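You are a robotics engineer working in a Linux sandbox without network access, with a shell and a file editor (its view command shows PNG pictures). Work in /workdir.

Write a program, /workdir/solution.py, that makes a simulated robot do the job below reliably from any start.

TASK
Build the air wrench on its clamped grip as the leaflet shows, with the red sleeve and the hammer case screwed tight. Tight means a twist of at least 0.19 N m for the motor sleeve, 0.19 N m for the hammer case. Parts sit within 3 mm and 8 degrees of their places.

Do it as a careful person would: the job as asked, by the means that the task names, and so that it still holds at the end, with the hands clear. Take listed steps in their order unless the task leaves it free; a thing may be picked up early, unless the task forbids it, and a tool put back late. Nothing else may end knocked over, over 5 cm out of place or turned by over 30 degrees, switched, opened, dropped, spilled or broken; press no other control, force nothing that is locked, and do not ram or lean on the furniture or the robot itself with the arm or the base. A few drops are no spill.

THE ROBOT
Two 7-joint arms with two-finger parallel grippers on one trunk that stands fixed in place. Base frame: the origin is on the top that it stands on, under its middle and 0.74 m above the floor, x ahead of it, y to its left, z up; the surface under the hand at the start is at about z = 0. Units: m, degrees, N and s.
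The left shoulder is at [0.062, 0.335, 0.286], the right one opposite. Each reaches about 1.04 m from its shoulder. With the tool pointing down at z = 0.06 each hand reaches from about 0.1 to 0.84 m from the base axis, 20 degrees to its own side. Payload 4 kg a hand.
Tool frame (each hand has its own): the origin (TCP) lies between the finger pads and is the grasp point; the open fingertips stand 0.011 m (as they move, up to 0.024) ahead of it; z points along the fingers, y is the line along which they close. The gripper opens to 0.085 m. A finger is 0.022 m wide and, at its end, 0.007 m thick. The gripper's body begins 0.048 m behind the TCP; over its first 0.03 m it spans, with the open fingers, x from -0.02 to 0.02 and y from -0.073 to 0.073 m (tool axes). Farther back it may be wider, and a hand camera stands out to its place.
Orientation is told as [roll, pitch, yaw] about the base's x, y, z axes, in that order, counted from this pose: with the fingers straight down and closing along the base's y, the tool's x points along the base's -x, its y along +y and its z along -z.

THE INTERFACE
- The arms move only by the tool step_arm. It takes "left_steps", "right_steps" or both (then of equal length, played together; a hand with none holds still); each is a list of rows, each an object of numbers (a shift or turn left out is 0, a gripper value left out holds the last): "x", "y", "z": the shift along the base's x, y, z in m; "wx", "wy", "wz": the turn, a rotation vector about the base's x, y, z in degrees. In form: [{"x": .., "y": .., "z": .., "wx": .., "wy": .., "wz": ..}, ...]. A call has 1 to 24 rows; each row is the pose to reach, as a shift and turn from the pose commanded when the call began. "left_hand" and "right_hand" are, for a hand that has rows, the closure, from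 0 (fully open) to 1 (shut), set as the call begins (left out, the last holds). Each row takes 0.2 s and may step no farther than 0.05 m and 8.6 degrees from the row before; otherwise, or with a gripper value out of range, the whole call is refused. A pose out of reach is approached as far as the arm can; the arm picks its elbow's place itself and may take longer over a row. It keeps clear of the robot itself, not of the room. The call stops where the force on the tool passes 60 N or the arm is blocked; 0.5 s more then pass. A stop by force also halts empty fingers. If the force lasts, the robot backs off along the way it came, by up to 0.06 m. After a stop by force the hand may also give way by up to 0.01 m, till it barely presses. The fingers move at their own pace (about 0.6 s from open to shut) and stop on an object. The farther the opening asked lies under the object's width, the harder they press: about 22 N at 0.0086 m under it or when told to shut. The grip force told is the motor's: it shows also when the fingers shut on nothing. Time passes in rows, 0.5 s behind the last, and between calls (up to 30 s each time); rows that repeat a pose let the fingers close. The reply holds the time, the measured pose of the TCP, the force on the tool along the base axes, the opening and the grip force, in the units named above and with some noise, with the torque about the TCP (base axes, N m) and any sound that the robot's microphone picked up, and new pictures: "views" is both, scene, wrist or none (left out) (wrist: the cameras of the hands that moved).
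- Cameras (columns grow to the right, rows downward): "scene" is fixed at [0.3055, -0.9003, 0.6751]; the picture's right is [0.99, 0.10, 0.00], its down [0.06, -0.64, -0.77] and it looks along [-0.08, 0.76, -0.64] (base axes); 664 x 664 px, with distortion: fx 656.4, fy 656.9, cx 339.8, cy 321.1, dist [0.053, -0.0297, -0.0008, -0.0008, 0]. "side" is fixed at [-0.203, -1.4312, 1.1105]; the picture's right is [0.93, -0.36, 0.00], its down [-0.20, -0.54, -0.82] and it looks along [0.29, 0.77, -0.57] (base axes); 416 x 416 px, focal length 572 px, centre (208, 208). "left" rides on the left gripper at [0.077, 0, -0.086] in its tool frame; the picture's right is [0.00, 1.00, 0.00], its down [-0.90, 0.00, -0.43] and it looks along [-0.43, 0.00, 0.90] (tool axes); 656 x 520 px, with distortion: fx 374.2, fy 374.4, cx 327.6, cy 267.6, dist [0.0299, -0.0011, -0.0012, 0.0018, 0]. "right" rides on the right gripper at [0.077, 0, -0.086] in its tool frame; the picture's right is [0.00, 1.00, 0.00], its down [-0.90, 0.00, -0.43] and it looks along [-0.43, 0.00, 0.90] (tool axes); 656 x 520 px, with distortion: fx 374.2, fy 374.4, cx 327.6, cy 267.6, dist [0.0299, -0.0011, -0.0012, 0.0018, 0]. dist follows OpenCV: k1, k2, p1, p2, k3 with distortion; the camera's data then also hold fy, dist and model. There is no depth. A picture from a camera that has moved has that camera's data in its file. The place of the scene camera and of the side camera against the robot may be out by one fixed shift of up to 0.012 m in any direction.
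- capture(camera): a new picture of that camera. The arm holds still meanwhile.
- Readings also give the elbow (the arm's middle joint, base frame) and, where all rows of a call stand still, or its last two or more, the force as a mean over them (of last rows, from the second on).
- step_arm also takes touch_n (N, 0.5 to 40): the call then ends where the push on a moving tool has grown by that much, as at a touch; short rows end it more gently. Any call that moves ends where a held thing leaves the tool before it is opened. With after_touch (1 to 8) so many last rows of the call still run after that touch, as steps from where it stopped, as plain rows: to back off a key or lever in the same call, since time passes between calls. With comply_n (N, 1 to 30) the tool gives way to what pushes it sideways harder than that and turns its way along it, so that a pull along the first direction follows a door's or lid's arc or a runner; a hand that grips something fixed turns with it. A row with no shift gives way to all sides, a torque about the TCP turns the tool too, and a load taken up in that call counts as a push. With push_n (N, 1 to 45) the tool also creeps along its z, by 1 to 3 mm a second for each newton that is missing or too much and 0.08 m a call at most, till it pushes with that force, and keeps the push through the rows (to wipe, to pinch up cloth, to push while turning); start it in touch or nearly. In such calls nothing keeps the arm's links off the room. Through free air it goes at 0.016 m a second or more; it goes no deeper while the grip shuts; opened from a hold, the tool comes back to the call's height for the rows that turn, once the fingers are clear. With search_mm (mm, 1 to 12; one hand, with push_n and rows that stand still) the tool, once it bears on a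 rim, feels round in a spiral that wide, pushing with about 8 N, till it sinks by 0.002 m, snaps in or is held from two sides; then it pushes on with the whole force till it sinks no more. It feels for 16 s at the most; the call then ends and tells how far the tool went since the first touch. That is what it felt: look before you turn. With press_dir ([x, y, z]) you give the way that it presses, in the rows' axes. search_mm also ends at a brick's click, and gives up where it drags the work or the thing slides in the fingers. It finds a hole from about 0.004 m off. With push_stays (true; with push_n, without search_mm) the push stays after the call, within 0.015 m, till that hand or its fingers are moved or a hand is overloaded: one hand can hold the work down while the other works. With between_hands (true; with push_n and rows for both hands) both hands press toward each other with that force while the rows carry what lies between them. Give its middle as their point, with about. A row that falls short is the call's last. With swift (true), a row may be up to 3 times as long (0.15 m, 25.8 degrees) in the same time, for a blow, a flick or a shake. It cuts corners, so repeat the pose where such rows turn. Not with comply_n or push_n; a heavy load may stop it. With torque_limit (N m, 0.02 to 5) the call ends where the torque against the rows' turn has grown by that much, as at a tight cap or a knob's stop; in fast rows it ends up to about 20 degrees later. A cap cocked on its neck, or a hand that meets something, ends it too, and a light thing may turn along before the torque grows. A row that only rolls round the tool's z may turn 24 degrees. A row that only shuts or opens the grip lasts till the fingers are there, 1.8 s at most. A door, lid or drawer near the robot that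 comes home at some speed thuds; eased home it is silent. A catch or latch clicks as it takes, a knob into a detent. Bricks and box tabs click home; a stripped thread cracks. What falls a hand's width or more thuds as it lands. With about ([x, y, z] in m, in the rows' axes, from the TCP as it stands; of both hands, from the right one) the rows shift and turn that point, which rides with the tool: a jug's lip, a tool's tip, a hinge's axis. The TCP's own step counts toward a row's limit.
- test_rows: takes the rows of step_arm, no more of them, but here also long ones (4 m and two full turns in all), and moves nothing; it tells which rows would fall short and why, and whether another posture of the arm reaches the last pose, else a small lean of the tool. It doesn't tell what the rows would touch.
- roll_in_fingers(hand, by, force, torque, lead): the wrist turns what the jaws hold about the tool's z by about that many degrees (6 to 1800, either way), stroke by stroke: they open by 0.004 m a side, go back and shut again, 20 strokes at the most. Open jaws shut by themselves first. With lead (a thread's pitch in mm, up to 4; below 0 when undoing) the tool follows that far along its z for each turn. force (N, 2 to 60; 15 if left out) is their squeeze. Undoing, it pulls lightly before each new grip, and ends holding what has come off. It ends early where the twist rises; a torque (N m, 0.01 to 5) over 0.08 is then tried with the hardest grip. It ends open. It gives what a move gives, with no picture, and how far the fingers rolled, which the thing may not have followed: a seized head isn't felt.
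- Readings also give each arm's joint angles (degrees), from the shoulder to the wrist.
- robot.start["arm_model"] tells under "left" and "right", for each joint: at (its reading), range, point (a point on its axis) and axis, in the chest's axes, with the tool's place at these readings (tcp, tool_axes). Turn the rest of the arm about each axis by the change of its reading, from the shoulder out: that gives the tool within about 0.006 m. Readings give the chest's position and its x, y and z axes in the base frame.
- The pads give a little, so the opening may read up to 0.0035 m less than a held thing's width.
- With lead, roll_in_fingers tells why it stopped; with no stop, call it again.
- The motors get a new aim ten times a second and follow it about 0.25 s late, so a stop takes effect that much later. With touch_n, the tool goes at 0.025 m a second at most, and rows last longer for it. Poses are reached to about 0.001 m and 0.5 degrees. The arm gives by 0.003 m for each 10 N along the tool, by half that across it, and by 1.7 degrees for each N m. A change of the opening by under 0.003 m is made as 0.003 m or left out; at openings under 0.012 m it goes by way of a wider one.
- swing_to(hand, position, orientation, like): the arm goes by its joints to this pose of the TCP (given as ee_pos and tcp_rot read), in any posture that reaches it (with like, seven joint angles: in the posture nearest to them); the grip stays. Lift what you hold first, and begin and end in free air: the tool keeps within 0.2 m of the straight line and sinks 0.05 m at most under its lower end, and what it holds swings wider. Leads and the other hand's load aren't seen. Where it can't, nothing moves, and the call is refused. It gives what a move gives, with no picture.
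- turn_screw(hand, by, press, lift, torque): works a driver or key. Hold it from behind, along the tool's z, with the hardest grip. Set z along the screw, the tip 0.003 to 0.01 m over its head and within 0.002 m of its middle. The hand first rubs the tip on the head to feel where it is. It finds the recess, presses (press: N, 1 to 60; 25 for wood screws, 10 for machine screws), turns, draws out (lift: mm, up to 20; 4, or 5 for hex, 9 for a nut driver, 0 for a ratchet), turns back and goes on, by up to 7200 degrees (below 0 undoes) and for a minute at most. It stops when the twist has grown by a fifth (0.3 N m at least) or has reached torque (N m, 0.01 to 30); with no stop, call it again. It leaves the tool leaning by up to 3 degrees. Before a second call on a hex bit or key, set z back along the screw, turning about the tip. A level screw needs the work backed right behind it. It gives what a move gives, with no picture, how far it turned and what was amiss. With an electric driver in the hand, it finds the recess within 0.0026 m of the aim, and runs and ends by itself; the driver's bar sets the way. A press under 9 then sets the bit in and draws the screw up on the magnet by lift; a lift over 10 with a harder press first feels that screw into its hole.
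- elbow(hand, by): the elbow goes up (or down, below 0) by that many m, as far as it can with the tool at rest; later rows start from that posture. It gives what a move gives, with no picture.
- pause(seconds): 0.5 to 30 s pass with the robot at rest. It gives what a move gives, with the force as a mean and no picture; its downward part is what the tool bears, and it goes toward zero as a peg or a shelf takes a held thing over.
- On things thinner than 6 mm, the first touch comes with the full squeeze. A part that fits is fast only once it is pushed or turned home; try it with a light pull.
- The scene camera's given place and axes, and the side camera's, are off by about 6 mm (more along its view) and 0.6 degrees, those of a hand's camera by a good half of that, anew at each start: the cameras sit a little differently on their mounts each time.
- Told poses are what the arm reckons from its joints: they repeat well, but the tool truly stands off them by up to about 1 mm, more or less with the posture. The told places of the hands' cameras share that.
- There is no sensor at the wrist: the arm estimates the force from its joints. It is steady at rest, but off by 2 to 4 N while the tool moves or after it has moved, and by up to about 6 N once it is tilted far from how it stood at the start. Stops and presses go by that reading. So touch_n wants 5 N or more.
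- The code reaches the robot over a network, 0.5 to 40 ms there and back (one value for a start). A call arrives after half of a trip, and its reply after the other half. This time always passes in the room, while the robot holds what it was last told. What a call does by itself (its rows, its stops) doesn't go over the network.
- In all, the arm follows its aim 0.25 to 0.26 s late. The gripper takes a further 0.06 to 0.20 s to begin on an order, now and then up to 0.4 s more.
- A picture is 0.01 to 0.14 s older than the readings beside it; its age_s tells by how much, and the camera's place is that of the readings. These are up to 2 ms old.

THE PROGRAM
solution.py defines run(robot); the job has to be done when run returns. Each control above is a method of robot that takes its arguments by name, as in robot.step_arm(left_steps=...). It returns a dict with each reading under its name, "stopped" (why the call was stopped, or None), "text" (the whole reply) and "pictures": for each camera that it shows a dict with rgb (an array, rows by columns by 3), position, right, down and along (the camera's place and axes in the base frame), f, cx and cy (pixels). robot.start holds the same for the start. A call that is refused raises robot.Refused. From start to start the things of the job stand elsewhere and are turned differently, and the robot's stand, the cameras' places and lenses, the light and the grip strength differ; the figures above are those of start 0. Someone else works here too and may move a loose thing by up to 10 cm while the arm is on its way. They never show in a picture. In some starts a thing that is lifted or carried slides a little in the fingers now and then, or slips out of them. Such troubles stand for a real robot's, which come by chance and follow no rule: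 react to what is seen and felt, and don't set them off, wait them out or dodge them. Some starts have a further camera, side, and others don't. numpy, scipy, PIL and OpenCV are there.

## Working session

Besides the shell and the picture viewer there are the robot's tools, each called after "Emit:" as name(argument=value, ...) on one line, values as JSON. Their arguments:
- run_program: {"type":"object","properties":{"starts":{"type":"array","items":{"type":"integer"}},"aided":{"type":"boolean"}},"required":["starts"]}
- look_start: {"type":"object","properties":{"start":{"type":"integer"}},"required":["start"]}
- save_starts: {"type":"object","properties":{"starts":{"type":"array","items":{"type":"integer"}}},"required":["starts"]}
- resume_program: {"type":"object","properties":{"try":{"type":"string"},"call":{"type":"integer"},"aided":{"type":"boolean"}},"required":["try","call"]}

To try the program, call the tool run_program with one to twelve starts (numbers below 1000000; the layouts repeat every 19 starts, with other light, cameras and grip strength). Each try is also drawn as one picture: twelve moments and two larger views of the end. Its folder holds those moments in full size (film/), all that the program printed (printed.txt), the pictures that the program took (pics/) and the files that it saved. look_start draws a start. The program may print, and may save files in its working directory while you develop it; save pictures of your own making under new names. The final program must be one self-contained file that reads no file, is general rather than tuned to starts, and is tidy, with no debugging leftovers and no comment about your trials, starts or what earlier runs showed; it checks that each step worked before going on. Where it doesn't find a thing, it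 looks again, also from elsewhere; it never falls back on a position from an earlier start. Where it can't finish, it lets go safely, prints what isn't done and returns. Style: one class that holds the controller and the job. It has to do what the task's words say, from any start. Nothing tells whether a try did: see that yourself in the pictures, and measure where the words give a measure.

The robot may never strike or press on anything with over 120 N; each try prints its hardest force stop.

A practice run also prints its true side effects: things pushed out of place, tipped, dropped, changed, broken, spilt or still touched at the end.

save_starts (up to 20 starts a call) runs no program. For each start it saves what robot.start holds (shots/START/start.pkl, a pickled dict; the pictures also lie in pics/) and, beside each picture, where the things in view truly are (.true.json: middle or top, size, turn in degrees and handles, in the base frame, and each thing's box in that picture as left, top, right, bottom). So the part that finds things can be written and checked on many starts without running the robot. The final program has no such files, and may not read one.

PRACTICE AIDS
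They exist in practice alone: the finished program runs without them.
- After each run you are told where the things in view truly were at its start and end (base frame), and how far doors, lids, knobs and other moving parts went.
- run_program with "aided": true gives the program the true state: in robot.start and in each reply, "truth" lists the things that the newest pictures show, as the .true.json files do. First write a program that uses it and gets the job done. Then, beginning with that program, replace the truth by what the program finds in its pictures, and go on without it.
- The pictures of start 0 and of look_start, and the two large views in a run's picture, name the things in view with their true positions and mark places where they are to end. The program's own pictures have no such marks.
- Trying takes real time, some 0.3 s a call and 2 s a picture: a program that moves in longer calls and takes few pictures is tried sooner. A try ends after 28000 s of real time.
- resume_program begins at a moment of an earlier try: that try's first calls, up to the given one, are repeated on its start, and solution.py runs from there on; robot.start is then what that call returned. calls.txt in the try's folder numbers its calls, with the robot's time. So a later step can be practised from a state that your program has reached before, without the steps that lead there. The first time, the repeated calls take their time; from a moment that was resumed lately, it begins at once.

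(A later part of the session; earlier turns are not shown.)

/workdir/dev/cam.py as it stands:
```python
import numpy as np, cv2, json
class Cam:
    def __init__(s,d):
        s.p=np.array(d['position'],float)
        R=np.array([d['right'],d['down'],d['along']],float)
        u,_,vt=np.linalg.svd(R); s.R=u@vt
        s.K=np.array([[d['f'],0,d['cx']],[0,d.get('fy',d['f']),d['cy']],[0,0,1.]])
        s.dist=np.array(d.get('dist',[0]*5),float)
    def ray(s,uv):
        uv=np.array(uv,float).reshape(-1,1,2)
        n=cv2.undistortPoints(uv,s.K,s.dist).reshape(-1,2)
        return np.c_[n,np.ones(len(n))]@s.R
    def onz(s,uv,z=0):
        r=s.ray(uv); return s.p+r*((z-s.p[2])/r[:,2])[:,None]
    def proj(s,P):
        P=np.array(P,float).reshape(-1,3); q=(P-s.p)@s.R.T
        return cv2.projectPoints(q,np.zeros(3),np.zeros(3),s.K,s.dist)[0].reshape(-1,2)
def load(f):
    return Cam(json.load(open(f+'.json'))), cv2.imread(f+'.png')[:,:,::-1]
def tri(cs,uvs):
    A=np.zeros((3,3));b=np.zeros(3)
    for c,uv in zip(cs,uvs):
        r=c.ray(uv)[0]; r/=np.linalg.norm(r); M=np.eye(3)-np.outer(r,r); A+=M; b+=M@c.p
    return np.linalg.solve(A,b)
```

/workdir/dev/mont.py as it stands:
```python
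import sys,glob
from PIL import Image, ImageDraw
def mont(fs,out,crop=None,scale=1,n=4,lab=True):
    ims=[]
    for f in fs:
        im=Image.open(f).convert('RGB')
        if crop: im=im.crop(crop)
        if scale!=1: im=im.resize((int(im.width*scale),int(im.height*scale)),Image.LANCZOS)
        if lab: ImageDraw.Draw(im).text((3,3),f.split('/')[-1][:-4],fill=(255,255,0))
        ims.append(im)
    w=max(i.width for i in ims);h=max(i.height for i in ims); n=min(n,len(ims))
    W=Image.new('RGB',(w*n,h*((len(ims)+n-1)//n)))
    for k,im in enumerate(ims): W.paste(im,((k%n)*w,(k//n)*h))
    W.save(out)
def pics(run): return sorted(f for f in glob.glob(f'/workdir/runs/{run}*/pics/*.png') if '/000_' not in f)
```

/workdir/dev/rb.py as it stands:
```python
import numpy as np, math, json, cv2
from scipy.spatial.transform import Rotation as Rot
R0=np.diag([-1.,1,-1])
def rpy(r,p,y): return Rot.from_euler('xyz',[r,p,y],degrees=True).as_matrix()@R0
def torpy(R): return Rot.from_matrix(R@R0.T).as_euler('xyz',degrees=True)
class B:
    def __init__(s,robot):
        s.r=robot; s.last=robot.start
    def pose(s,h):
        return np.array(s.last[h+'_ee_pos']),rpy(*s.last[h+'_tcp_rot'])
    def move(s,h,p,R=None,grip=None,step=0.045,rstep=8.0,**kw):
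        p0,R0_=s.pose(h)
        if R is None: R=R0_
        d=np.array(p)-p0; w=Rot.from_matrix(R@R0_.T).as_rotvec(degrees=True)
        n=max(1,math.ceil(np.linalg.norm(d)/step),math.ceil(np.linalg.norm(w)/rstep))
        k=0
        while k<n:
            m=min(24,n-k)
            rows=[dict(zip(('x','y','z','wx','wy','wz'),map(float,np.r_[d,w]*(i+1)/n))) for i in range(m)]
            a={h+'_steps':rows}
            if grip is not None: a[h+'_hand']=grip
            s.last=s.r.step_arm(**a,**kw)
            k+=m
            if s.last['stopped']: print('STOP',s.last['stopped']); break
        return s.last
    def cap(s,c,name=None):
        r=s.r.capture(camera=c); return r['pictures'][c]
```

```bash
cd /workdir; cut -c1-150 runs/004_start0/printed.txt | head -48; cd dev; python3 -c "
from mont import *
f=pics('004')
mont(f,'../my/a.png',(0,200,656,520),0.6,4)
"
```

```text
big t 2.1 err [-0.2  0.4  0.1] [-0.  -0.2 -0.1] [2.7, 1.1, -0.9] 0.0853 0.0 None 1.5
same t 2.8 err [-0.3  0.5  0. ] [-0.1 -0.1 -0. ] [2.7, 1.2, -0.4] 0.0853 0.0 None 2.0
same t 4.2 err [-0.2  0.5  0. ] [-0.1 -0.1 -0. ] [2.7, 1.1, -0.5] 0.0853 0.1 None 3.0
+.3x t 4.9 err [-0.5  0.5  0. ] [-0.1 -0.1 -0. ] [2.8, 1.2, -0.5] 0.0853 0.1 None 3.7
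+.3x t 5.6 err [0.3 0.7 0.2] [-0.1 -0.1 -0. ] [1.5, 2.4, -1.7] 0.0853 0.1 None 4.4
+.3x t 6.3 err [-0.   0.7  0.2] [-0.1 -0.1 -0. ] [1.4, 2.3, -1.7] 0.0853 0.0 None 6.0
-.3x+.3y t 7.0 err [0.3 0.4 0.2] [-0.1 -0.1 -0. ] [1.5, 2.2, -1.7] 0.0853 0.0 None 6.7
-.3x+.3y t 7.8 err [0.6 0.1 0.2] [-0.1 -0.1 -0. ] [1.6, 2.1, -1.7] 0.0853 0.1 None 7.4
-.3x+.3y t 8.5 err [-0.1  0.4  0.2] [-0.1 -0.1 -0.1] [3.5, 0.2, -0.5] 0.0853 0.0 None 8.0
down30 t 9.2 err [-0.1  0.2 -0.1] [-0.1  0.   0. ] [1.1, 1.0, 1.9] 0.0853 0.1 None 8.5
same t 9.9 err [0.1 0.2 0.1] [-0.1 -0.1 -0. ] [1.5, 1.3, 1.5] 0.0853 0.1 None 9.1
down30 hold t 11.1 err [-0.1  0.4  0.4] [ 0.  -0.1  0. ] [1.9, 1.1, 0.6] 0.0853 0.1 None 9.8
same t 11.8 err [0.  0.4 0.4] [-0.1 -0.1 -0. ] [2.1, 1.2, 0.6] 0.0853 0.0 None 11.2
yaw t 14.8 err [-0.1  0.5  0.5] [-0.2  0.  -0.3] [0.9, 0.0, 0.4] 0.0853 0.0 None 13.1
[36.8, 47.2, 90.5, 140.1, -59.1, 58.7, -175.6]
same t 15.5 err [-0.1  0.5  0.5] [-0.2  0.  -0.2] [1.2, 0.2, 0.4] 0.0853 0.0 None 13.6
yaw t 18.8 err [-0.1  0.5  0.4] [-0.2 -0.   0.2] [0.7, -0.5, 0.7] 0.0853 0.0 None 15.6
[31.7, 31.9, 72.3, 139.9, -49.9, 40.9, -100.4]
grip 0.00 t 19.6 err [-0.2  0.5  0.2] [-0.2  0.1  0.1] [0.6, -0.6, 0.8] 0.0853 0.1 None 18.1
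grip 0.20 t 20.5 err [-0.2  0.5  0.2] [-0.2  0.1  0.1] [0.7, -0.4, 0.9] 0.0679 0.0 None 20.0
grip 0.40 t 21.6 err [-0.2  0.5  0.2] [-0.2  0.1  0.1] [0.6, -0.4, 0.7] 0.0513 0.1 None 22.5
grip 0.60 t 22.8 err [-0.3  0.4  0.1] [-0.2  0.1  0.1] [0.8, -0.6, 0.8] 0.0339 0.0 None 24.4
grip 0.80 t 23.7 err [-0.3  0.4  0.1] [-0.2  0.1  0.1] [0.7, -0.5, 0.9] 0.0171 0.0 None 26.2
grip 0.90 t 24.8 err [-0.3  0.4  0.1] [-0.3  0.1  0.1] [0.5, -0.6, 0.9] 0.0084 0.0 None 28.1
grip 0.95 t 25.9 err [-0.3  0.4  0. ] [-0.3  0.1  0.1] [0.7, -0.6, 0.9] 0.0043 0.0 None 30.4
grip 1.00 t 26.9 err [-0.3  0.4  0. ] [-0.3  0.1  0.1] [0.7, -0.7, 0.9] 0.0 17.8 None 32.3
grip 1.00 t 27.8 err [ 0.1  0.1 -0.3] [-0.3  0.2  0.1] [0.9, -0.8, 1.3] 0.0 17.6 None 33.2
touch t 29.1 err [-0.2  0.1 23.9] [-0.2  0.1  0.2] [3.1, 1.5, 2.5] 0.0 18.0 stopped in row 1 (right hand): the force on the tool changed by as much as
[0.2998, -0.4199, 0.0239]
up10 t 30.0 err [ 0.2  0.1 -0.1] [-0.2  0.1  0.1] [0.7, -0.3, -1.9] 0.0 17.5 None 35.1
grip 0.80 t 31.2 err [-0.2  0.1 -0.4] [-0.2  0.1  0.1] [1.2, 1.6, -3.0] 0.0168 0.0 None 36.8
touch t 32.5 err [ 0.9  0.2 25.9] [-0.2  0.1  0.1] [0.9, 2.1, -0.4] 0.0168 0.0 stopped in row 1 (right hand): the force on the tool changed by as much
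[0.3009, -0.4198, 0.0259]
up10 t 33.2 err [-0.1 -0.2 -0.2] [-0.2 -0.   0.1] [0.0, -0.1, -0.4] 0.0168 0.0 None 38.5
grip 0.60 t 34.4 err [-0.6 -0.1 -0.2] [-0.3  0.1  0.1] [1.9, 0.1, 0.6] 0.0339 0.1 None 39.8
touch t 35.8 err [-0.2 -0.7 23.1] [-0.2 -0.   0.1] [-0.2, 0.7, 2.4] 0.0339 0.5 stopped in row 1 (right hand): the force on the tool changed by as much
[0.2998, -0.4207, 0.0231]
up10 t 36.5 err [-0.2  0.6 -0.5] [-0.2 -0.   0.1] [0.5, 0.5, -1.0] 0.0339 0.0 None 42.8
grip 0.40 t 37.7 err [-0.7  1.2 -0.5] [-0.2 -0.   0.1] [0.5, 1.8, 0.1] 0.0508 0.1 None 43.9
touch t 39.2 err [-0.6  0.6 20.6] [-0.1  0.1  0.1] [-1.1, -0.1, 3.7] 0.0513 0.4 stopped in row 1 (right hand): the force on the tool changed by as muc
[0.2994, -0.4194, 0.0206]
up10 t 39.9 err [-0.2  0.   0.2] [-0.3 -0.   0.1] [0.9, 0.4, -0.3] 0.0508 0.1 None 45.6
grip 0.20 t 41.1 err [-0.2 -0.1  0.1] [-0.2 -0.   0.1] [2.6, 0.3, -1.3] 0.0679 0.0 None 46.5
touch t 42.3 err [ 0.  -0.2 27. ] [-0.2 -0.   0.1] [0.4, 1.5, -1.0] 0.0679 0.0 stopped in row 1 (right hand): the force on the tool changed by as much
[0.3, -0.4202, 0.027]
up10 t 43.1 err [ 0.  -0.1 -0.4] [-0.2 -0.   0.1] [2.3, 0.0, -1.4] 0.0679 0.2 None 48.8
grip 0.00 t 44.3 err [-0.3  0.   0.1] [-0.2 -0.   0.1] [0.9, -0.3, 0.8] 0.0847 0.0 None 49.8
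touch t 46.1 err [-0.2  0.4 10.9] [-0.1 -0.   0.1] [1.3, -0.5, 0.8] 0.0853 0.5 stopped in row 1 (right hand): the force on the tool changed by as much
```

View /workdir/my/a.png

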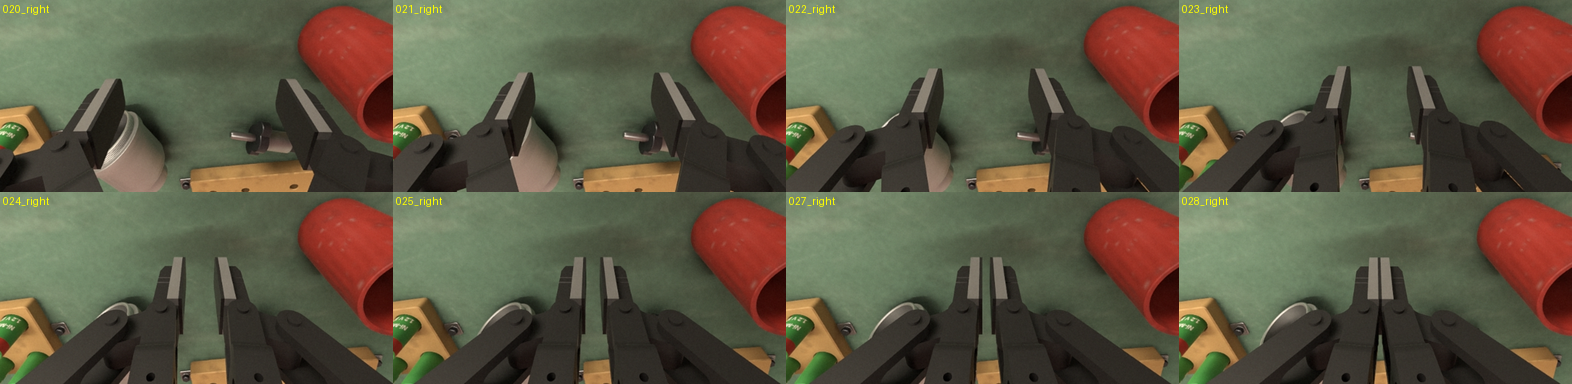

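```bash
cd /workdir
cat > solution.py <<'E'
import sys, os, time
sys.path.insert(0,'/workdir/dev')
from rb import *
def run(robot):
    b=B(robot); t0=time.time()
    cmd={h:b.pose(h) for h in('left','right')}
    def go(T,**kw):
        D={h:np.r_[T[h][0]-cmd[h][0],Rot.from_matrix(T[h][1]@cmd[h][1].T).as_rotvec(degrees=True)] for h in T}
        n=max(max(1,math.ceil(np.linalg.norm(d[:3])/0.048),math.ceil(np.linalg.norm(d[3:])/8)) for d in D.values())
        a={h+'_steps':[dict(zip(('x','y','z','wx','wy','wz'),map(float,d*(i+1)/n))) for i in range(n)] for h,d in D.items()}
        b.last=robot.step_arm(**a,**kw); cmd.update(T)
        e=[np.linalg.norm(b.pose(h)[0]-T[h][0]).round(4) for h in T]
        if max(e)>0.003 or b.last['stopped']: print(e,b.last['stopped'],b.last['text'][-300:])
    R=rpy(0,20,0)
    for x,y in ((0.45,-0.13),(0.2,-0.13),(0.2,-0.42),(0.45,-0.42)):
        go({h:(np.array([x,y+dy,0.40])-R@np.array([0.077,0,-0.086]),R) for h,dy in(('right',0),('left',0.54))},views='wrist')
    print(time.time()-t0,time.time(),b.last['left_joint angles'],b.last['right_joint angles'])
E
```

```text
(no output)
```

Emit:
run_program(starts=[0,1,2,3])

```text
start 0: the program ran to its end; ended at 10 s after 4 calls; force stops 0; side effects: none; picture: runs/005_start0/film.png
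truly, at the start (base frame, m): sealed bearing middle [0.203, -0.114, 0.005], turned 110.0 degrees; sealed bearing middle [0.382, -0.182, 0.005], turned -67.0 degrees; bronze end plate middle [0.497, 0.121, 0.006], turned -7.0 degrees; vane rotor middle [0.408, -0.006, 0.041], turned -143.0 degrees; motor cylinder middle [0.24, 0.125, 0.02], turned 80.0 degrees; vane middle [0.39, 0.216, 0.023], turned 9.0 degrees; vane middle [0.396, 0.181, 0.023], turned 9.0 degrees; vane middle [0.401, 0.147, 0.023], turned 9.0 degrees; vane middle [0.407, 0.112, 0.023], turned 9.0 degrees; vane middle [0.412, 0.077, 0.023], turned 9.0 degrees; vane middle [0.418, 0.043, 0.023], turned 9.0 degrees; alloy end plate middle [0.285, 0.262, 0.006], turned -58.0 degrees; hammer cage middle [0.188, -0.281, 0.022], turned 112.0 degrees; cam bush middle [0.342, -0.23, 0.006], turned -24.0 degrees; hammer pin middle [0.422, -0.166, 0.015], turned -155.0 degrees; hammer pin middle [0.218, -0.381, 0.015], turned 102.0 degrees
truly, at the end (base frame, m): sealed bearing middle [0.203, -0.114, 0.005], turned 110.0 degrees; sealed bearing middle [0.382, -0.182, 0.005], turned -67.0 degrees; bronze end plate middle [0.497, 0.121, 0.006], turned -7.0 degrees; vane rotor middle [0.408, -0.006, 0.041], turned -143.0 degrees; motor cylinder middle [0.24, 0.125, 0.02], turned 80.0 degrees; vane middle [0.39, 0.216, 0.023], turned 9.0 degrees; vane middle [0.396, 0.181, 0.023], turned 9.0 degrees; vane middle [0.401, 0.147, 0.023], turned 9.0 degrees; vane middle [0.407, 0.112, 0.023], turned 9.0 degrees; vane middle [0.412, 0.077, 0.023], turned 9.0 degrees; vane middle [0.418, 0.043, 0.023], turned 9.0 degrees; alloy end plate middle [0.285, 0.262, 0.006], turned -58.0 degrees; hammer cage middle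 [0.188, -0.281, 0.022], turned 112.0 degrees; cam bush middle [0.342, -0.23, 0.006], turned -24.0 degrees; hammer pin middle [0.422, -0.166, 0.015], turned -155.0 degrees; hammer pin middle [0.218, -0.381, 0.015], turned 102.0 degrees
[np.float64(0.1374), np.float64(0.1377)] stopped in row 5 (left hand): the arm was blocked; the commanded pose is now the measured one about the tool's z of: [20.0, -360.0]
the left upper arm leant on something, up to 26 N
chest position: [-0.0, 0.0001, 0.2855]
chest axes: [[1.0, 0.0, 0.0], [0.0, 1.0, 0.0], [0.0, 0.0, 1.0]]
stops so far: 1
stopped in row 5 (left hand): the arm was blocked; the commanded pose is now the measured one
[np.float64(0.139), np.float64(0.1379)] None  94.2, -140.1]
right_elbow: [0.2491, -0.2229, 0.647]
left joints allow a turn about the tool's z of: [80.0, -360.0]
right joints allow a turn about the tool's z of: [70.0, -350.0]
chest position: [0.0001, 0.0001, 0.2855]
chest axes: [[1.0, 0.0, 0.0], [0.0, 1.0, 0.0], [0.0, 0.0, 1.0]]
stops so far: 1
[np.float64(0.0966), np.float64(0.0789)] None 117.1, -159.8]
right_elbow: [0.3959, -0.329, 0.5399]
left joints allow a turn about the tool's z of: [20.0, -330.0]
right joints allow a turn about the tool's z of: [10.0, -350.0]
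chest position: [0.0001, 0.0001, 0.2855]
chest axes: [[1.0, 0.0, 0.0], [0.0, 1.0, 0.0], [0.0, 0.0, 1.0]]
stops so far: 1
16.99901819229126 1798286344.024358 [16.5, 54.5, -10.2, 26.5, 0.5, 117.5, 156.1] [1.3, 52.4, 36.1, 34.1, -21.4, 117.1, -159.8]

start 1: the program ran to its end; ended at 10 s after 4 calls; force stops 0; side effects: none; picture: runs/005_start1/film.png
truly, at the start (base frame, m): sealed bearing middle [0.459, 0.147, 0.005], turned -13.0 degrees; sealed bearing middle [0.51, 0.296, 0.005], turned -111.0 degrees; bronze end plate middle [0.207, 0.066, 0.006], turned 155.0 degrees; vane rotor middle [0.36, -0.027, 0.041], turned -53.0 degrees; motor cylinder middle [0.187, 0.183, 0.02], turned 48.0 degrees; vane middle [0.39, 0.216, 0.023], turned 9.0 degrees; vane middle [0.396, 0.181, 0.023], turned 9.0 degrees; vane middle [0.401, 0.147, 0.023], turned 9.0 degrees; vane middle [0.407, 0.112, 0.023], turned 9.0 degrees; vane middle [0.412, 0.077, 0.023], turned 9.0 degrees; vane middle [0.418, 0.043, 0.023], turned 9.0 degrees; alloy end plate middle [0.242, -0.215, 0.006], turned 165.0 degrees; hammer cage middle [0.406, -0.191, 0.022], turned -167.0 degrees; cam bush middle [0.163, -0.03, 0.006], turned 139.0 degrees; hammer pin middle [0.381, -0.451, 0.015], turned -50.0 degrees; hammer pin middle [0.648, -0.424, 0.015], turned -129.0 degrees
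truly, at the end (base frame, m): sealed bearing middle [0.459, 0.147, 0.005], turned -13.0 degrees; sealed bearing middle [0.51, 0.296, 0.005], turned -111.0 degrees; bronze end plate middle [0.207, 0.066, 0.006], turned 155.0 degrees; vane rotor middle [0.36, -0.027, 0.041], turned -53.0 degrees; motor cylinder middle [0.187, 0.183, 0.02], turned 48.0 degrees; vane middle [0.39, 0.216, 0.023], turned 9.0 degrees; vane middle [0.396, 0.181, 0.023], turned 9.0 degrees; vane middle [0.401, 0.147, 0.023], turned 9.0 degrees; vane middle [0.407, 0.112, 0.023], turned 9.0 degrees; vane middle [0.412, 0.077, 0.023], turned 9.0 degrees; vane middle [0.418, 0.043, 0.023], turned 9.0 degrees; alloy end plate middle [0.242, -0.215, 0.006], turned 165.0 degrees; hammer cage middle [0.406, -0.191, 0.022], turned -167.0 degrees; cam bush middle [0.163, -0.03, 0.006], turned 139.0 degrees; hammer pin middle [0.381, -0.451, 0.015], turned -50.0 degrees; hammer pin middle [0.648, -0.424, 0.015], turned -129.0 degrees
[np.float64(0.1391), np.float64(0.14)] stopped in row 4 (left hand): the arm was blocked; the commanded pose is now the measured one t the tool's z of: [340.0, -80.0]
the left upper arm leant on something, up to 27 N
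chest position: [-0.0001, -0.0001, 0.2857]
chest axes: [[1.0, 0.0, 0.0], [0.0, 1.0, 0.0], [0.0, 0.0, 1.0]]
stops so far: 1
stopped in row 4 (left hand): the arm was blocked; the commanded pose is now the measured one
[np.float64(0.1397), np.float64(0.1407)] None 5, 95.8, 168.5]
right_elbow: [0.1878, -0.4871, 0.655]
left joints allow a turn about the tool's z of: [80.0, -360.0]
right joints allow a turn about the tool's z of: [360.0, -40.0]
chest position: [-0.0, -0.0001, 0.2857]
chest axes: [[1.0, 0.0, 0.0], [0.0, 1.0, 0.0], [0.0, 0.0, 1.0]]
stops so far: 1
[np.float64(0.091), np.float64(0.0863)] None  is at the shoulder); short by 0.007 m and 0.0 degrees)
left joints allow a turn about the tool's z of: [20.0, -340.0]
right joints allow a turn about the tool's z of: [360.0, 0.0]
chest position: [-0.0, -0.0001, 0.2857]
chest axes: [[1.0, 0.0, 0.0], [0.0, 1.0, 0.0], [0.0, 0.0, 1.0]]
stops so far: 1
18.301368474960327 1798286344.4060283 [14.9, 55.8, -18.1, 24.6, 6.8, 117.8, 155.1] [-18.9, 54.3, -43.1, 34.5, 32.7, 117.9, 175.4]

start 2: the program ran to its end; ended at 11 s after 4 calls; force stops 0; side effects: none; picture: runs/005_start2/film.png
truly, at the start (base frame, m): sealed bearing middle [0.311, 0.18, 0.005], turned -35.0 degrees; sealed bearing middle [0.024, 0.177, 0.005], turned 124.0 degrees; bronze end plate middle [0.431, 0.019, 0.006], turned 3.0 degrees; vane rotor middle [0.431, 0.128, 0.041], turned 20.0 degrees; motor cylinder middle [0.204, 0.284, 0.02], turned -114.0 degrees; vane middle [0.34, 0.366, 0.023], turned 9.0 degrees; vane middle [0.346, 0.331, 0.023], turned 9.0 degrees; vane middle [0.351, 0.297, 0.023], turned 9.0 degrees; vane middle [0.357, 0.262, 0.023], turned 9.0 degrees; vane middle [0.362, 0.227, 0.023], turned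 9.0 degrees; vane middle [0.368, 0.193, 0.023], turned 9.0 degrees; alloy end plate middle [0.251, -0.156, 0.006], turned -23.0 degrees; hammer cage middle [0.312, -0.064, 0.022], turned 128.0 degrees; cam bush middle [0.299, 0.122, 0.006], turned 48.0 degrees; hammer pin middle [0.338, -0.199, 0.015], turned 107.0 degrees; hammer pin middle [0.376, -0.159, 0.015], turned 46.0 degrees
truly, at the end (base frame, m): sealed bearing middle [0.311, 0.18, 0.005], turned -35.0 degrees; sealed bearing middle [0.024, 0.177, 0.005], turned 124.0 degrees; bronze end plate middle [0.431, 0.019, 0.006], turned 3.0 degrees; vane rotor middle [0.431, 0.128, 0.041], turned 20.0 degrees; motor cylinder middle [0.204, 0.284, 0.02], turned -114.0 degrees; vane middle [0.34, 0.366, 0.023], turned 9.0 degrees; vane middle [0.346, 0.331, 0.023], turned 9.0 degrees; vane middle [0.351, 0.297, 0.023], turned 9.0 degrees; vane middle [0.357, 0.262, 0.023], turned 9.0 degrees; vane middle [0.362, 0.227, 0.023], turned 9.0 degrees; vane middle [0.368, 0.193, 0.023], turned 9.0 degrees; alloy end plate middle [0.251, -0.156, 0.006], turned -23.0 degrees; hammer cage middle [0.312, -0.064, 0.022], turned 128.0 degrees; cam bush middle [0.299, 0.122, 0.006], turned 48.0 degrees; hammer pin middle [0.338, -0.199, 0.015], turned 107.0 degrees; hammer pin middle [0.376, -0.159, 0.015], turned 46.0 degrees
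17.132063388824463 1798286341.7490082 [175.7, -49.4, 118.4, 57.3, 27.7, 107.2, 133.9] [-36.8, 47.7, -65.2, 63.7, 35.7, 110.1, 161.1]

start 3: the program ran to its end; ended at 8 s after 4 calls; force stops 0; side effects: none; picture: runs/005_start3/film.png
truly, at the start (base frame, m): sealed bearing middle [0.274, 0.325, 0.005], turned 93.0 degrees; sealed bearing middle [0.273, 0.165, 0.005], turned -88.0 degrees; bronze end plate middle [0.3, -0.04, 0.006], turned 91.0 degrees; vane rotor middle [0.376, -0.084, 0.041], turned 150.0 degrees; motor cylinder middle [0.439, 0.279, 0.02], turned -21.0 degrees; vane middle [0.34, 0.366, 0.023], turned 9.0 degrees; vane middle [0.346, 0.331, 0.023], turned 9.0 degrees; vane middle [0.351, 0.297, 0.023], turned 9.0 degrees; vane middle [0.357, 0.262, 0.023], turned 9.0 degrees; vane middle [0.362, 0.227, 0.023], turned 9.0 degrees; vane middle [0.368, 0.193, 0.023], turned 9.0 degrees; alloy end plate middle [0.481, 0.373, 0.006], turned -170.0 degrees; hammer cage middle [0.136, -0.026, 0.022], turned -28.0 degrees; cam bush middle [0.437, 0.2, 0.006], turned -138.0 degrees; hammer pin middle [0.505, -0.279, 0.015], turned 40.0 degrees; hammer pin middle [0.326, -0.33, 0.015], turned -9.0 degrees
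truly, at the end (base frame, m): sealed bearing middle [0.274, 0.325, 0.005], turned 93.0 degrees; sealed bearing middle [0.273, 0.165, 0.005], turned -88.0 degrees; bronze end plate middle [0.3, -0.04, 0.006], turned 91.0 degrees; vane rotor middle [0.376, -0.084, 0.041], turned 150.0 degrees; motor cylinder middle [0.439, 0.279, 0.02], turned -21.0 degrees; vane middle [0.34, 0.366, 0.023], turned 9.0 degrees; vane middle [0.346, 0.331, 0.023], turned 9.0 degrees; vane middle [0.351, 0.297, 0.023], turned 9.0 degrees; vane middle [0.357, 0.262, 0.023], turned 9.0 degrees; vane middle [0.362, 0.227, 0.023], turned 9.0 degrees; vane middle [0.368, 0.193, 0.023], turned 9.0 degrees; alloy end plate middle [0.481, 0.373, 0.006], turned -170.0 degrees; hammer cage middle [0.136, -0.026, 0.022], turned -28.0 degrees; cam bush middle [0.437, 0.2, 0.006], turned -138.0 degrees; hammer pin middle [0.505, -0.279, 0.015], turned 40.0 degrees; hammer pin middle [0.326, -0.33, 0.015], turned -9.0 degrees
[np.float64(0.2071), np.float64(0.2301)] None  0.0, 109.8, -7.3, 85.8, 159.9]
right_elbow: [0.0819, -0.327, 0.7059]
left joints allow a turn about the tool's z of: [350.0, 0.0]
right joints allow a turn about the tool's z of: [330.0, -10.0]
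chest position: [0.0002, -0.0002, 0.2858]
chest axes: [[1.0, 0.0, 0.0], [0.0, 1.0, 0.0], [0.0, 0.0, 1.0]]
[np.float64(0.2077), np.float64(0.2299)] None .4, 64.1, -6.1, 100.9, 169.4]
right_elbow: [0.2939, -0.2751, 0.632]
left joints allow a turn about the tool's z of: [360.0, -40.0]
right joints allow a turn about the tool's z of: [360.0, -10.0]
chest position: [0.0002, -0.0002, 0.2858]
chest axes: [[1.0, 0.0, 0.0], [0.0, 1.0, 0.0], [0.0, 0.0, 1.0]]
14.8979012966156 1798286343.1629357 [3.1, 32.9, 10.5, 67.4, -3.9, 100.0, -173.0] [14.5, 34.7, 4.4, 64.1, -6.1, 100.9, 169.4]
```

```bash
ls /workdir/runs
```

```text
002_start0
003_start0
004_start0
005_start0
005_start1
005_start2
005_start3
```

```bash
cd /workdir; ls runs/005_start0/film; python3 -c "
from PIL import Image
im=Image.open('runs/005_start0/film.png'); print(im.size); im.resize((im.width*2//3,im.height*2//3)).save('my/a.png')"; cd dev;  python3 -c "
from mont import *
f=pics('005_start2')
mont(f,'../my/b.png',None,0.7,4)
"
```

```text
00_0s.png
01_0s.png
02_0s.png
03_7s.png
04_7s.png
05_7s.png
06_7s.png
07_7s.png
08_7s.png
09_10s.png
10_10s.png
11_10s.png
(1280, 1000)
```

View /workdir/my/a.png

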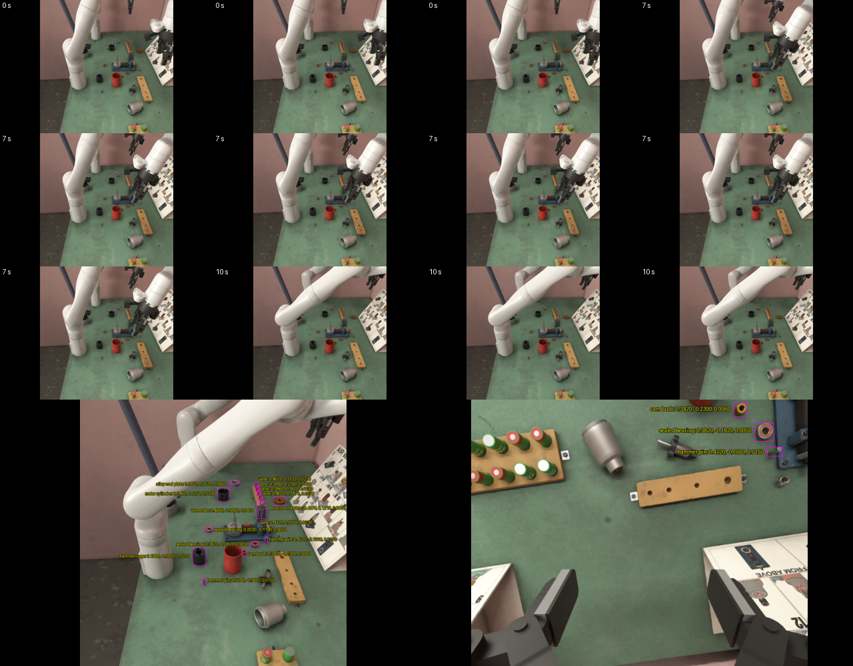

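View /workdir/my/b.png

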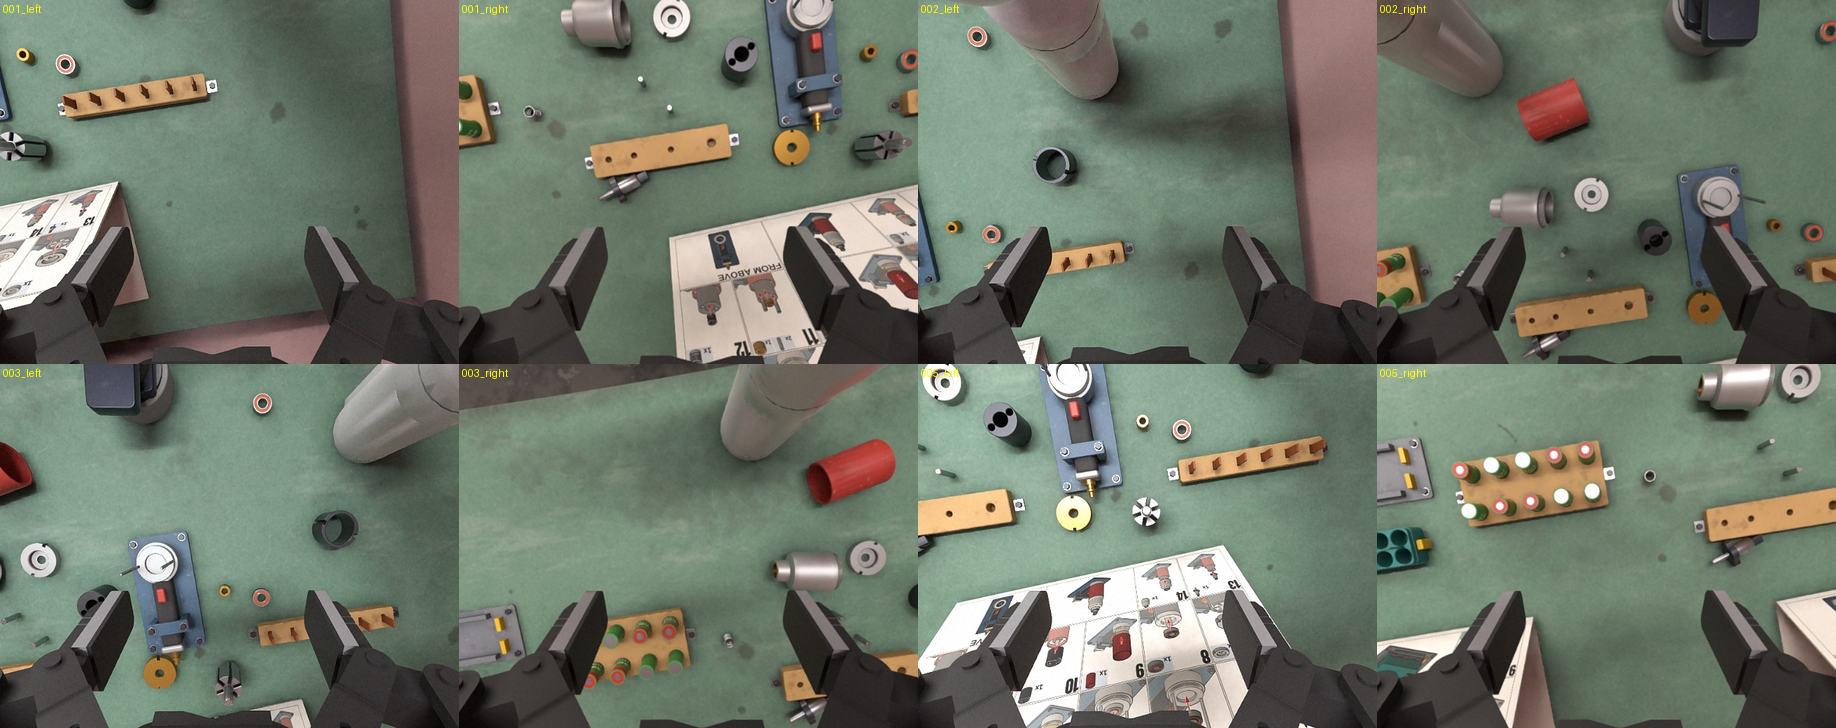

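```bash
cd /workdir
python3 -c "
import json,glob,pickle,numpy as np
for i in range(19):
    T={}
    for f in glob.glob(f'shots/{i}/pics/*.true.json'):
        for t in json.load(open(f))['things']:
            T[(t['name'],tuple(t.get('centre',[])))]=t
    v=sorted([(t['centre'][1],t['centre'][0],t['yaw']) for t in T.values() if t['name']=='vane'])
    o=[]
    for t in T.values():
        c=np.array(t['centre'][:2]); r=min(np.linalg.norm(c-[0.06,0.33]),np.linalg.norm(c-[0.06,-0.33]))
        if r<0.25 or c[0]<0.16 or r>0.55: o.append('%s(%.2f,%.2f)r%.2f'%(t['name'].split()[-1 if 'plate' not in t['name'] else 0],*c,r))
    print(i,len(T),v[0],' '.join(o))
"; cd dev; python3 -c "
from cam import *
A,_=load('../shots/4/pics/000_scene');B,_=load('../shots/6/pics/000_scene');C,_=load('../shots/5/pics/000_scene');D,_=load('../shots/3/pics/000_scene')
print('pole foot',tri([A,B,C,D],[(1103-664,1137-664),(455,505),(1533-1328,885-664),(178,862-664)]))
for c,uv in ((A,(663,985-664)),(B,(663,490)),(C,(1500-1328,775-664)),(D,(95,700-664))):
    r=c.ray(uv)[0]; t=-(c.p[:2]@r[:2])/(r[:2]@r[:2]); print(c.p,(c.p+t*r).round(3))
"
```

```text
0 16 (0.043, 0.418, 9.0) alloy(0.28,0.26)r0.24 cage(0.19,-0.28)r0.14 pin(0.22,-0.38)r0.17
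1 16 (0.043, 0.418, 9.0) cylinder(0.19,0.18)r0.19 alloy(0.24,-0.21)r0.22 pin(0.65,-0.42)r0.60
2 16 (0.193, 0.368, 9.0) bearing(0.02,0.18)r0.16 cylinder(0.20,0.28)r0.15
3 16 (0.193, 0.368, 9.0) bearing(0.27,0.33)r0.21 cage(0.14,-0.03)r0.31
4 16 (0.093, 0.368, 9.0) rotor(0.25,-0.47)r0.24 alloy(0.00,0.13)r0.21 cage(0.10,-0.05)r0.28
5 16 (0.143, 0.318, 9.0) bearing(0.04,0.23)r0.10 cylinder(0.09,0.16)r0.18 vane(0.29,0.32)r0.23 vane(0.30,0.28)r0.24 alloy(0.15,0.04)r0.30 cage(0.21,0.22)r0.19 bush(0.18,-0.21)r0.17
6 16 (0.043, 0.418, 9.0) alloy(0.19,0.24)r0.16
7 16 (0.193, 0.368, 9.0) bronze(0.24,0.29)r0.18 cylinder(0.14,0.15)r0.20 alloy(0.06,0.22)r0.11 cage(0.26,0.21)r0.23
8 16 (0.143, 0.368, 9.0) bearing(0.30,0.36)r0.24 bronze(0.18,0.12)r0.25 cylinder(0.09,0.09)r0.24 alloy(0.23,0.28)r0.18
9 16 (0.193, 0.368, 9.0) bronze(0.17,0.37)r0.11 rotor(0.13,-0.23)r0.12 alloy(0.18,0.14)r0.22
10 16 (0.193, 0.368, 9.0) bearing(0.08,0.17)r0.16 alloy(0.17,0.29)r0.12 bush(0.16,-0.09)r0.26 pin(0.29,-0.35)r0.24
11 16 (0.193, 0.368, 9.0) bronze(0.25,0.25)r0.21 cylinder(0.16,0.26)r0.12 alloy(0.14,0.02)r0.32
12 16 (0.293, 0.368, 9.0) bearing(0.15,0.33)r0.09 bearing(0.16,0.51)r0.21 bronze(0.11,0.23)r0.12 cylinder(0.22,0.42)r0.19
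13 16 (0.043, 0.418, 9.0) bronze(0.11,-0.11)r0.23 rotor(0.19,-0.31)r0.13
14 16 (0.043, 0.418, 9.0) bearing(0.12,0.10)r0.24 rotor(0.21,-0.14)r0.25 cage(0.16,-0.29)r0.11 pin(0.21,-0.42)r0.18
15 16 (0.093, 0.368, 9.0) bronze(0.10,0.20)r0.13 cylinder(0.27,0.25)r0.23 bush(0.31,-0.33)r0.25
16 16 (0.043, 0.418, 9.0) rotor(0.26,-0.42)r0.22 cylinder(0.18,0.20)r0.18
17 16 (0.143, 0.318, 9.0) bearing(0.05,0.09)r0.24 bearing(0.19,0.45)r0.18 bronze(0.09,-0.13)r0.20 cylinder(0.17,0.16)r0.21 vane(0.29,0.32)r0.23 vane(0.30,0.28)r0.24 alloy(0.16,0.30)r0.10 cage(0.13,0.03)r0.31 bush(0.23,-0.24)r0.19 pin(0.27,-0.26)r0.22 pin(0.27,-0.23)r0.24
18 16 (0.043, 0.418, 9.0) bearing(0.08,-0.01)r0.32 alloy(0.21,0.21)r0.19 cage(0.14,0.04)r0.30 bush(0.64,-0.29)r0.58 pin(0.27,-0.44)r0.24
pole foot [-0.00671053  0.00660389  0.10706907]
[-0.2202  0.3163  0.9399] [-0.146 -0.031  0.525]
[-0.0235  0.2367  0.969 ] [-0.086  0.026  0.528]
[ 0.5392 -0.6338  0.8267] [-0.011 -0.009  0.322]
[ 0.6892 -0.2492  0.9289] [-0.006 -0.02   0.418]
```

```bash
cd /workdir; cat > dev/kin.py <<'E'
import numpy as np, math
from scipy.spatial.transform import Rotation as Rot
DOWN=np.diag([-1.,1,-1]); X,Y,Z=np.eye(3)
def turn(axis,deg):
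    return Rot.from_rotvec(np.multiply.outer(np.radians(deg),axis)).as_matrix()
def unit(v): return v/np.linalg.norm(v,axis=-1,keepdims=True)
class Kin:
    def __init__(s,start,hand):
        m=start['arm_model'][hand]
        s.at=np.array(m['at']); s.range=np.array(m['range']); s.axis=unit(np.array(m['axis']))
        c=np.array(start['chest position'])
        s.point=np.vstack([m['point'],m['tcp']])+c; s.tool=np.array(m['tool_axes']).T
        P,A,R=s.fk(np.zeros((1,7))); s.P0=P[0]; s.sign=np.round(A[0].sum(1)); s.R0=R[0]
        s.sh=np.r_[s.P0[0,:2],s.P0[1,2]]; s.L=np.diff(s.P0[[1,3,5,7],2])
    def fk(s,q):
        R=np.tile(np.eye(3),(len(q),1,1)); P=[np.tile(s.point[0],(len(q),1))]; A=[]
        for j in range(7):
            A.append(R@s.axis[j]); R=R@turn(s.axis[j],q[:,j]-s.at[j]); P.append(P[-1]+R@(s.point[j+1]-s.point[j]))
        return np.stack(P,1),np.stack(A,1),R@s.tool
    def ik(s,p,R,sw):
        sw=np.radians(np.atleast_1d(sw)); a,b,c=s.L
        w=p-c*R[:,2]-s.sh; d=np.linalg.norm(w); u=w/d
        d=np.clip(d,a-b+.01,a+b-.002)
        al=(a*a-b*b+d*d)/(2*d); up=unit(Z-u*u[2]); side=np.cross(up,u)
        e=al*u+math.sqrt(a*a-al*al)*(np.outer(np.cos(sw),up)+np.outer(np.sin(sw),side))
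        ua=e/a; fa=unit(d*u-e); n=unit(np.cross(ua,fa))
        def zyz(M,flip):
            t=np.degrees(np.c_[np.arctan2(M[:,1,2],M[:,0,2]),np.arccos(np.clip(M[:,2,2],-1,1)),np.arctan2(M[:,2,1],-M[:,2,0])])
            f=flip(t); t[f]=t[f]*[1,-1,1]+[180,0,180]; return t
        wrap=lambda t:(t+180)%360-180
        q=np.zeros((len(sw),7))
        q[:,:3]=zyz(np.stack([np.cross(n,ua),n,ua],2),lambda t:abs(t[:,2])>110)
        q[:,3]=np.degrees(np.arccos((ua*fa).sum(1)))
        q[:,4:]=zyz(np.stack([np.cross(n,fa),n,fa],1)@R@s.R0.T,lambda t:abs(t[:,0])>120)
        q=wrap(q*s.sign)
        for _ in range(3):
            P,A,T=s.fk(q)
            J=np.concatenate([np.cross(A,P[:,7:]-P[:,:7]),A*0.3],2).transpose(0,2,1)
            err=np.c_[p-P[:,7],0.3*Rot.from_matrix(R@T.transpose(0,2,1)).as_rotvec()]
            q+=np.degrees(J.transpose(0,2,1)@np.linalg.solve(J@J.transpose(0,2,1)+1e-4*np.eye(6),err[...,None]))[...,0]
        return wrap(q),np.linalg.norm(err,axis=1)
E
cd dev; python3 -c "
from kin import *
import pickle,time
np.set_printoptions(precision=3,suppress=True,linewidth=150)
s=pickle.load(open('../shots/0/start.pkl','rb'))
for h in('left','right'):
    k=Kin(s,h); print(k.P0.T,k.sign,k.R0.round(),k.L)
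    t=time.time(); q,e=k.ik(np.array(s[h+'_ee_pos']),DOWN,[-30,-15,0,15,30]); print(q.round(),e,time.time()-t,k.at)
    q,e=k.ik(np.array([0.3,-0.12,0.05]),DOWN,[-30,-15,0,15,30]); print(q.round(),e)
"
cat > ../solution.py <<'E'
import sys, os, time
sys.path.insert(0,'/workdir/dev')
from rb import *
from kin import *
def run(robot):
    b=B(robot); t0=time.time(); K={h:Kin(robot.start,h) for h in('left','right')}
    def swing(h,p,R,sw=0):
        p=np.array(p); q,e=K[h].ik(p,R,sw); t=b.last['time']
        try: b.last=robot.swing_to(hand=h,position=list(map(float,p)),orientation=list(map(float,torpy(R))),like=list(map(float,q[0])))
        except robot.Refused as x: print('REFUSED',p,q.round(),x); return
        P,Q=b.pose(h)
        print(h[0],q[0].round().astype(int),np.round(b.last[h+'_joint angles']).astype(int),((P-p)*1000).round(1),Rot.from_matrix(Q@R.T).as_rotvec(degrees=True).round(1),round(b.last['time']-t,1),b.last['stopped'])
    swing('left',[0.42,0.16,0.27],rpy(0,-55,-90),0)
    for y in (0,90,180):
        swing('right',[0.42,-0.08,0.15],rpy(0,0,y),0); b.cap('left')
    b.move('right',b.pose('right')[0],grip=0.9); b.cap('left')
    swing('right',[0.42,-0.08,0.15],rpy(0,0,90),30); b.cap('left')
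    b.move('right',b.pose('right')[0]+[0,0,0.01],grip=0.0); print(b.last['right_joint angles'])
    swing('left',[0.4,0.25,0.3],DOWN)
    swing('right',[0.3,-0.12,0.2],DOWN,0)
    b.move('right',[0.3,-0.12,0.12]); print(b.last['right_joint angles'])
    b.move('right',[0.3,-0.12,0.2]); print(b.last['right_joint angles'])
    swing('right',[0.3,-0.12,0.2],rpy(0,0,120),-20)
    b.move('right',[0.3,-0.12,0.12]); print(b.last['right_joint angles'])
    b.move('right',[0.3,-0.12,0.2]); print(b.last['right_joint angles'])
    for x,t in((0.19,15),(0.15,27),(0.13,30)):
      for yaw in (0,180):
        R=turn(Y,t)@rpy(0,0,yaw)
        swing('right',np.array([x,-0.33,0.08])-0.12*R[:,2],R,0)
        print(robot.test_rows(right_steps=[dict(zip('xyz',map(float,0.12*R[:,2])))])['text'])
    swing('right',[0.35,-0.3,0.25],DOWN,0)
    for p in ([0.13,-0.05,0.2],[0.1,0,0.2],[0.08,0,0.2]):
        swing('right',p,rpy(0,0,180),0)
    print(b.last['text'][-500:])
E
```

```text
[[0.06  0.06  0.06  0.06  0.06  0.06  0.06  0.06 ]
 [0.33  0.335 0.342 0.335 0.329 0.329 0.329 0.329]
 [0.157 0.285 0.496 0.706 0.915 1.021 1.188 1.33 ]] [-1.  1.  1.  1.  1.  1.  1.] [[-1. -0.  0.]
 [ 0. -1. -0.]
 [ 0. -0.  1.]] [0.421 0.314 0.309]
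[[ 91.  20.  74.  85. -19.  89. 163.]
 [ 75.  13.  47.  85. -10.  86. 152.]
 [ 39.  11.   0.  84.  -0.  85. 141.]
 [  4.  16. -47.  83.  12.  86. 129.]
 [ -8.  24. -71.  82.  23.  90. 118.]] [0. 0. 0. 0. 0.] 0.0012214183807373047 [ 23.57  12.06 -19.25  83.28   3.97  85.32 137.33]
[[ 86.  49.  40.  93. -39.  52. 149.]
 [ 75.  45.  21.  93. -21.  46. 135.]
 [ 62.  44.  -0.  92.   0.  44. 118.]
 [ 49.  46. -21.  92.  21.  46. 101.]
 [ 39.  52. -39.  91.  39.  52.  87.]] [0. 0. 0. 0. 0.]
[[ 0.06   0.06   0.06   0.06   0.06   0.06   0.06   0.06 ]
 [-0.33  -0.335 -0.342 -0.335 -0.329 -0.329 -0.328 -0.328]
 [ 0.157  0.285  0.496  0.706  0.915  1.021  1.188  1.33 ]] [ 1.  1. -1.  1. -1.  1. -1.] [[-1. -0. -0.]
 [ 0. -1.  0.]
 [-0.  0.  1.]] [0.421 0.314 0.31 ]
[[ -43.   30.  -57.   80.   25.   83.  166.]
 [ -30.   23.  -33.   81.   13.   80.  177.]
 [  -8.   20.    0.   82.   -0.   78. -171.]
 [  14.   21.   33.   83.  -12.   80. -160.]
 [  29.   27.   59.   83.  -23.   83. -150.]] [0. 0. 0. 0. 0.] 0.0007405281066894531 [  32.53   29.49   67.16   83.36  -27.12   84.78 -145.75]
[[   6.   40.  -49.  128.   56.   37.   83.]
 [  20.   33.  -28.  129.   36.   26.  103.]
 [  41.   29.   -0.  130.    0.   21.  139.]
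 [  62.   31.   29.  130.  -35.   26.  175.]
 [  78.   38.   52.  131.  -54.   36. -165.]] [0. 0. 0. 0. 0.]
```

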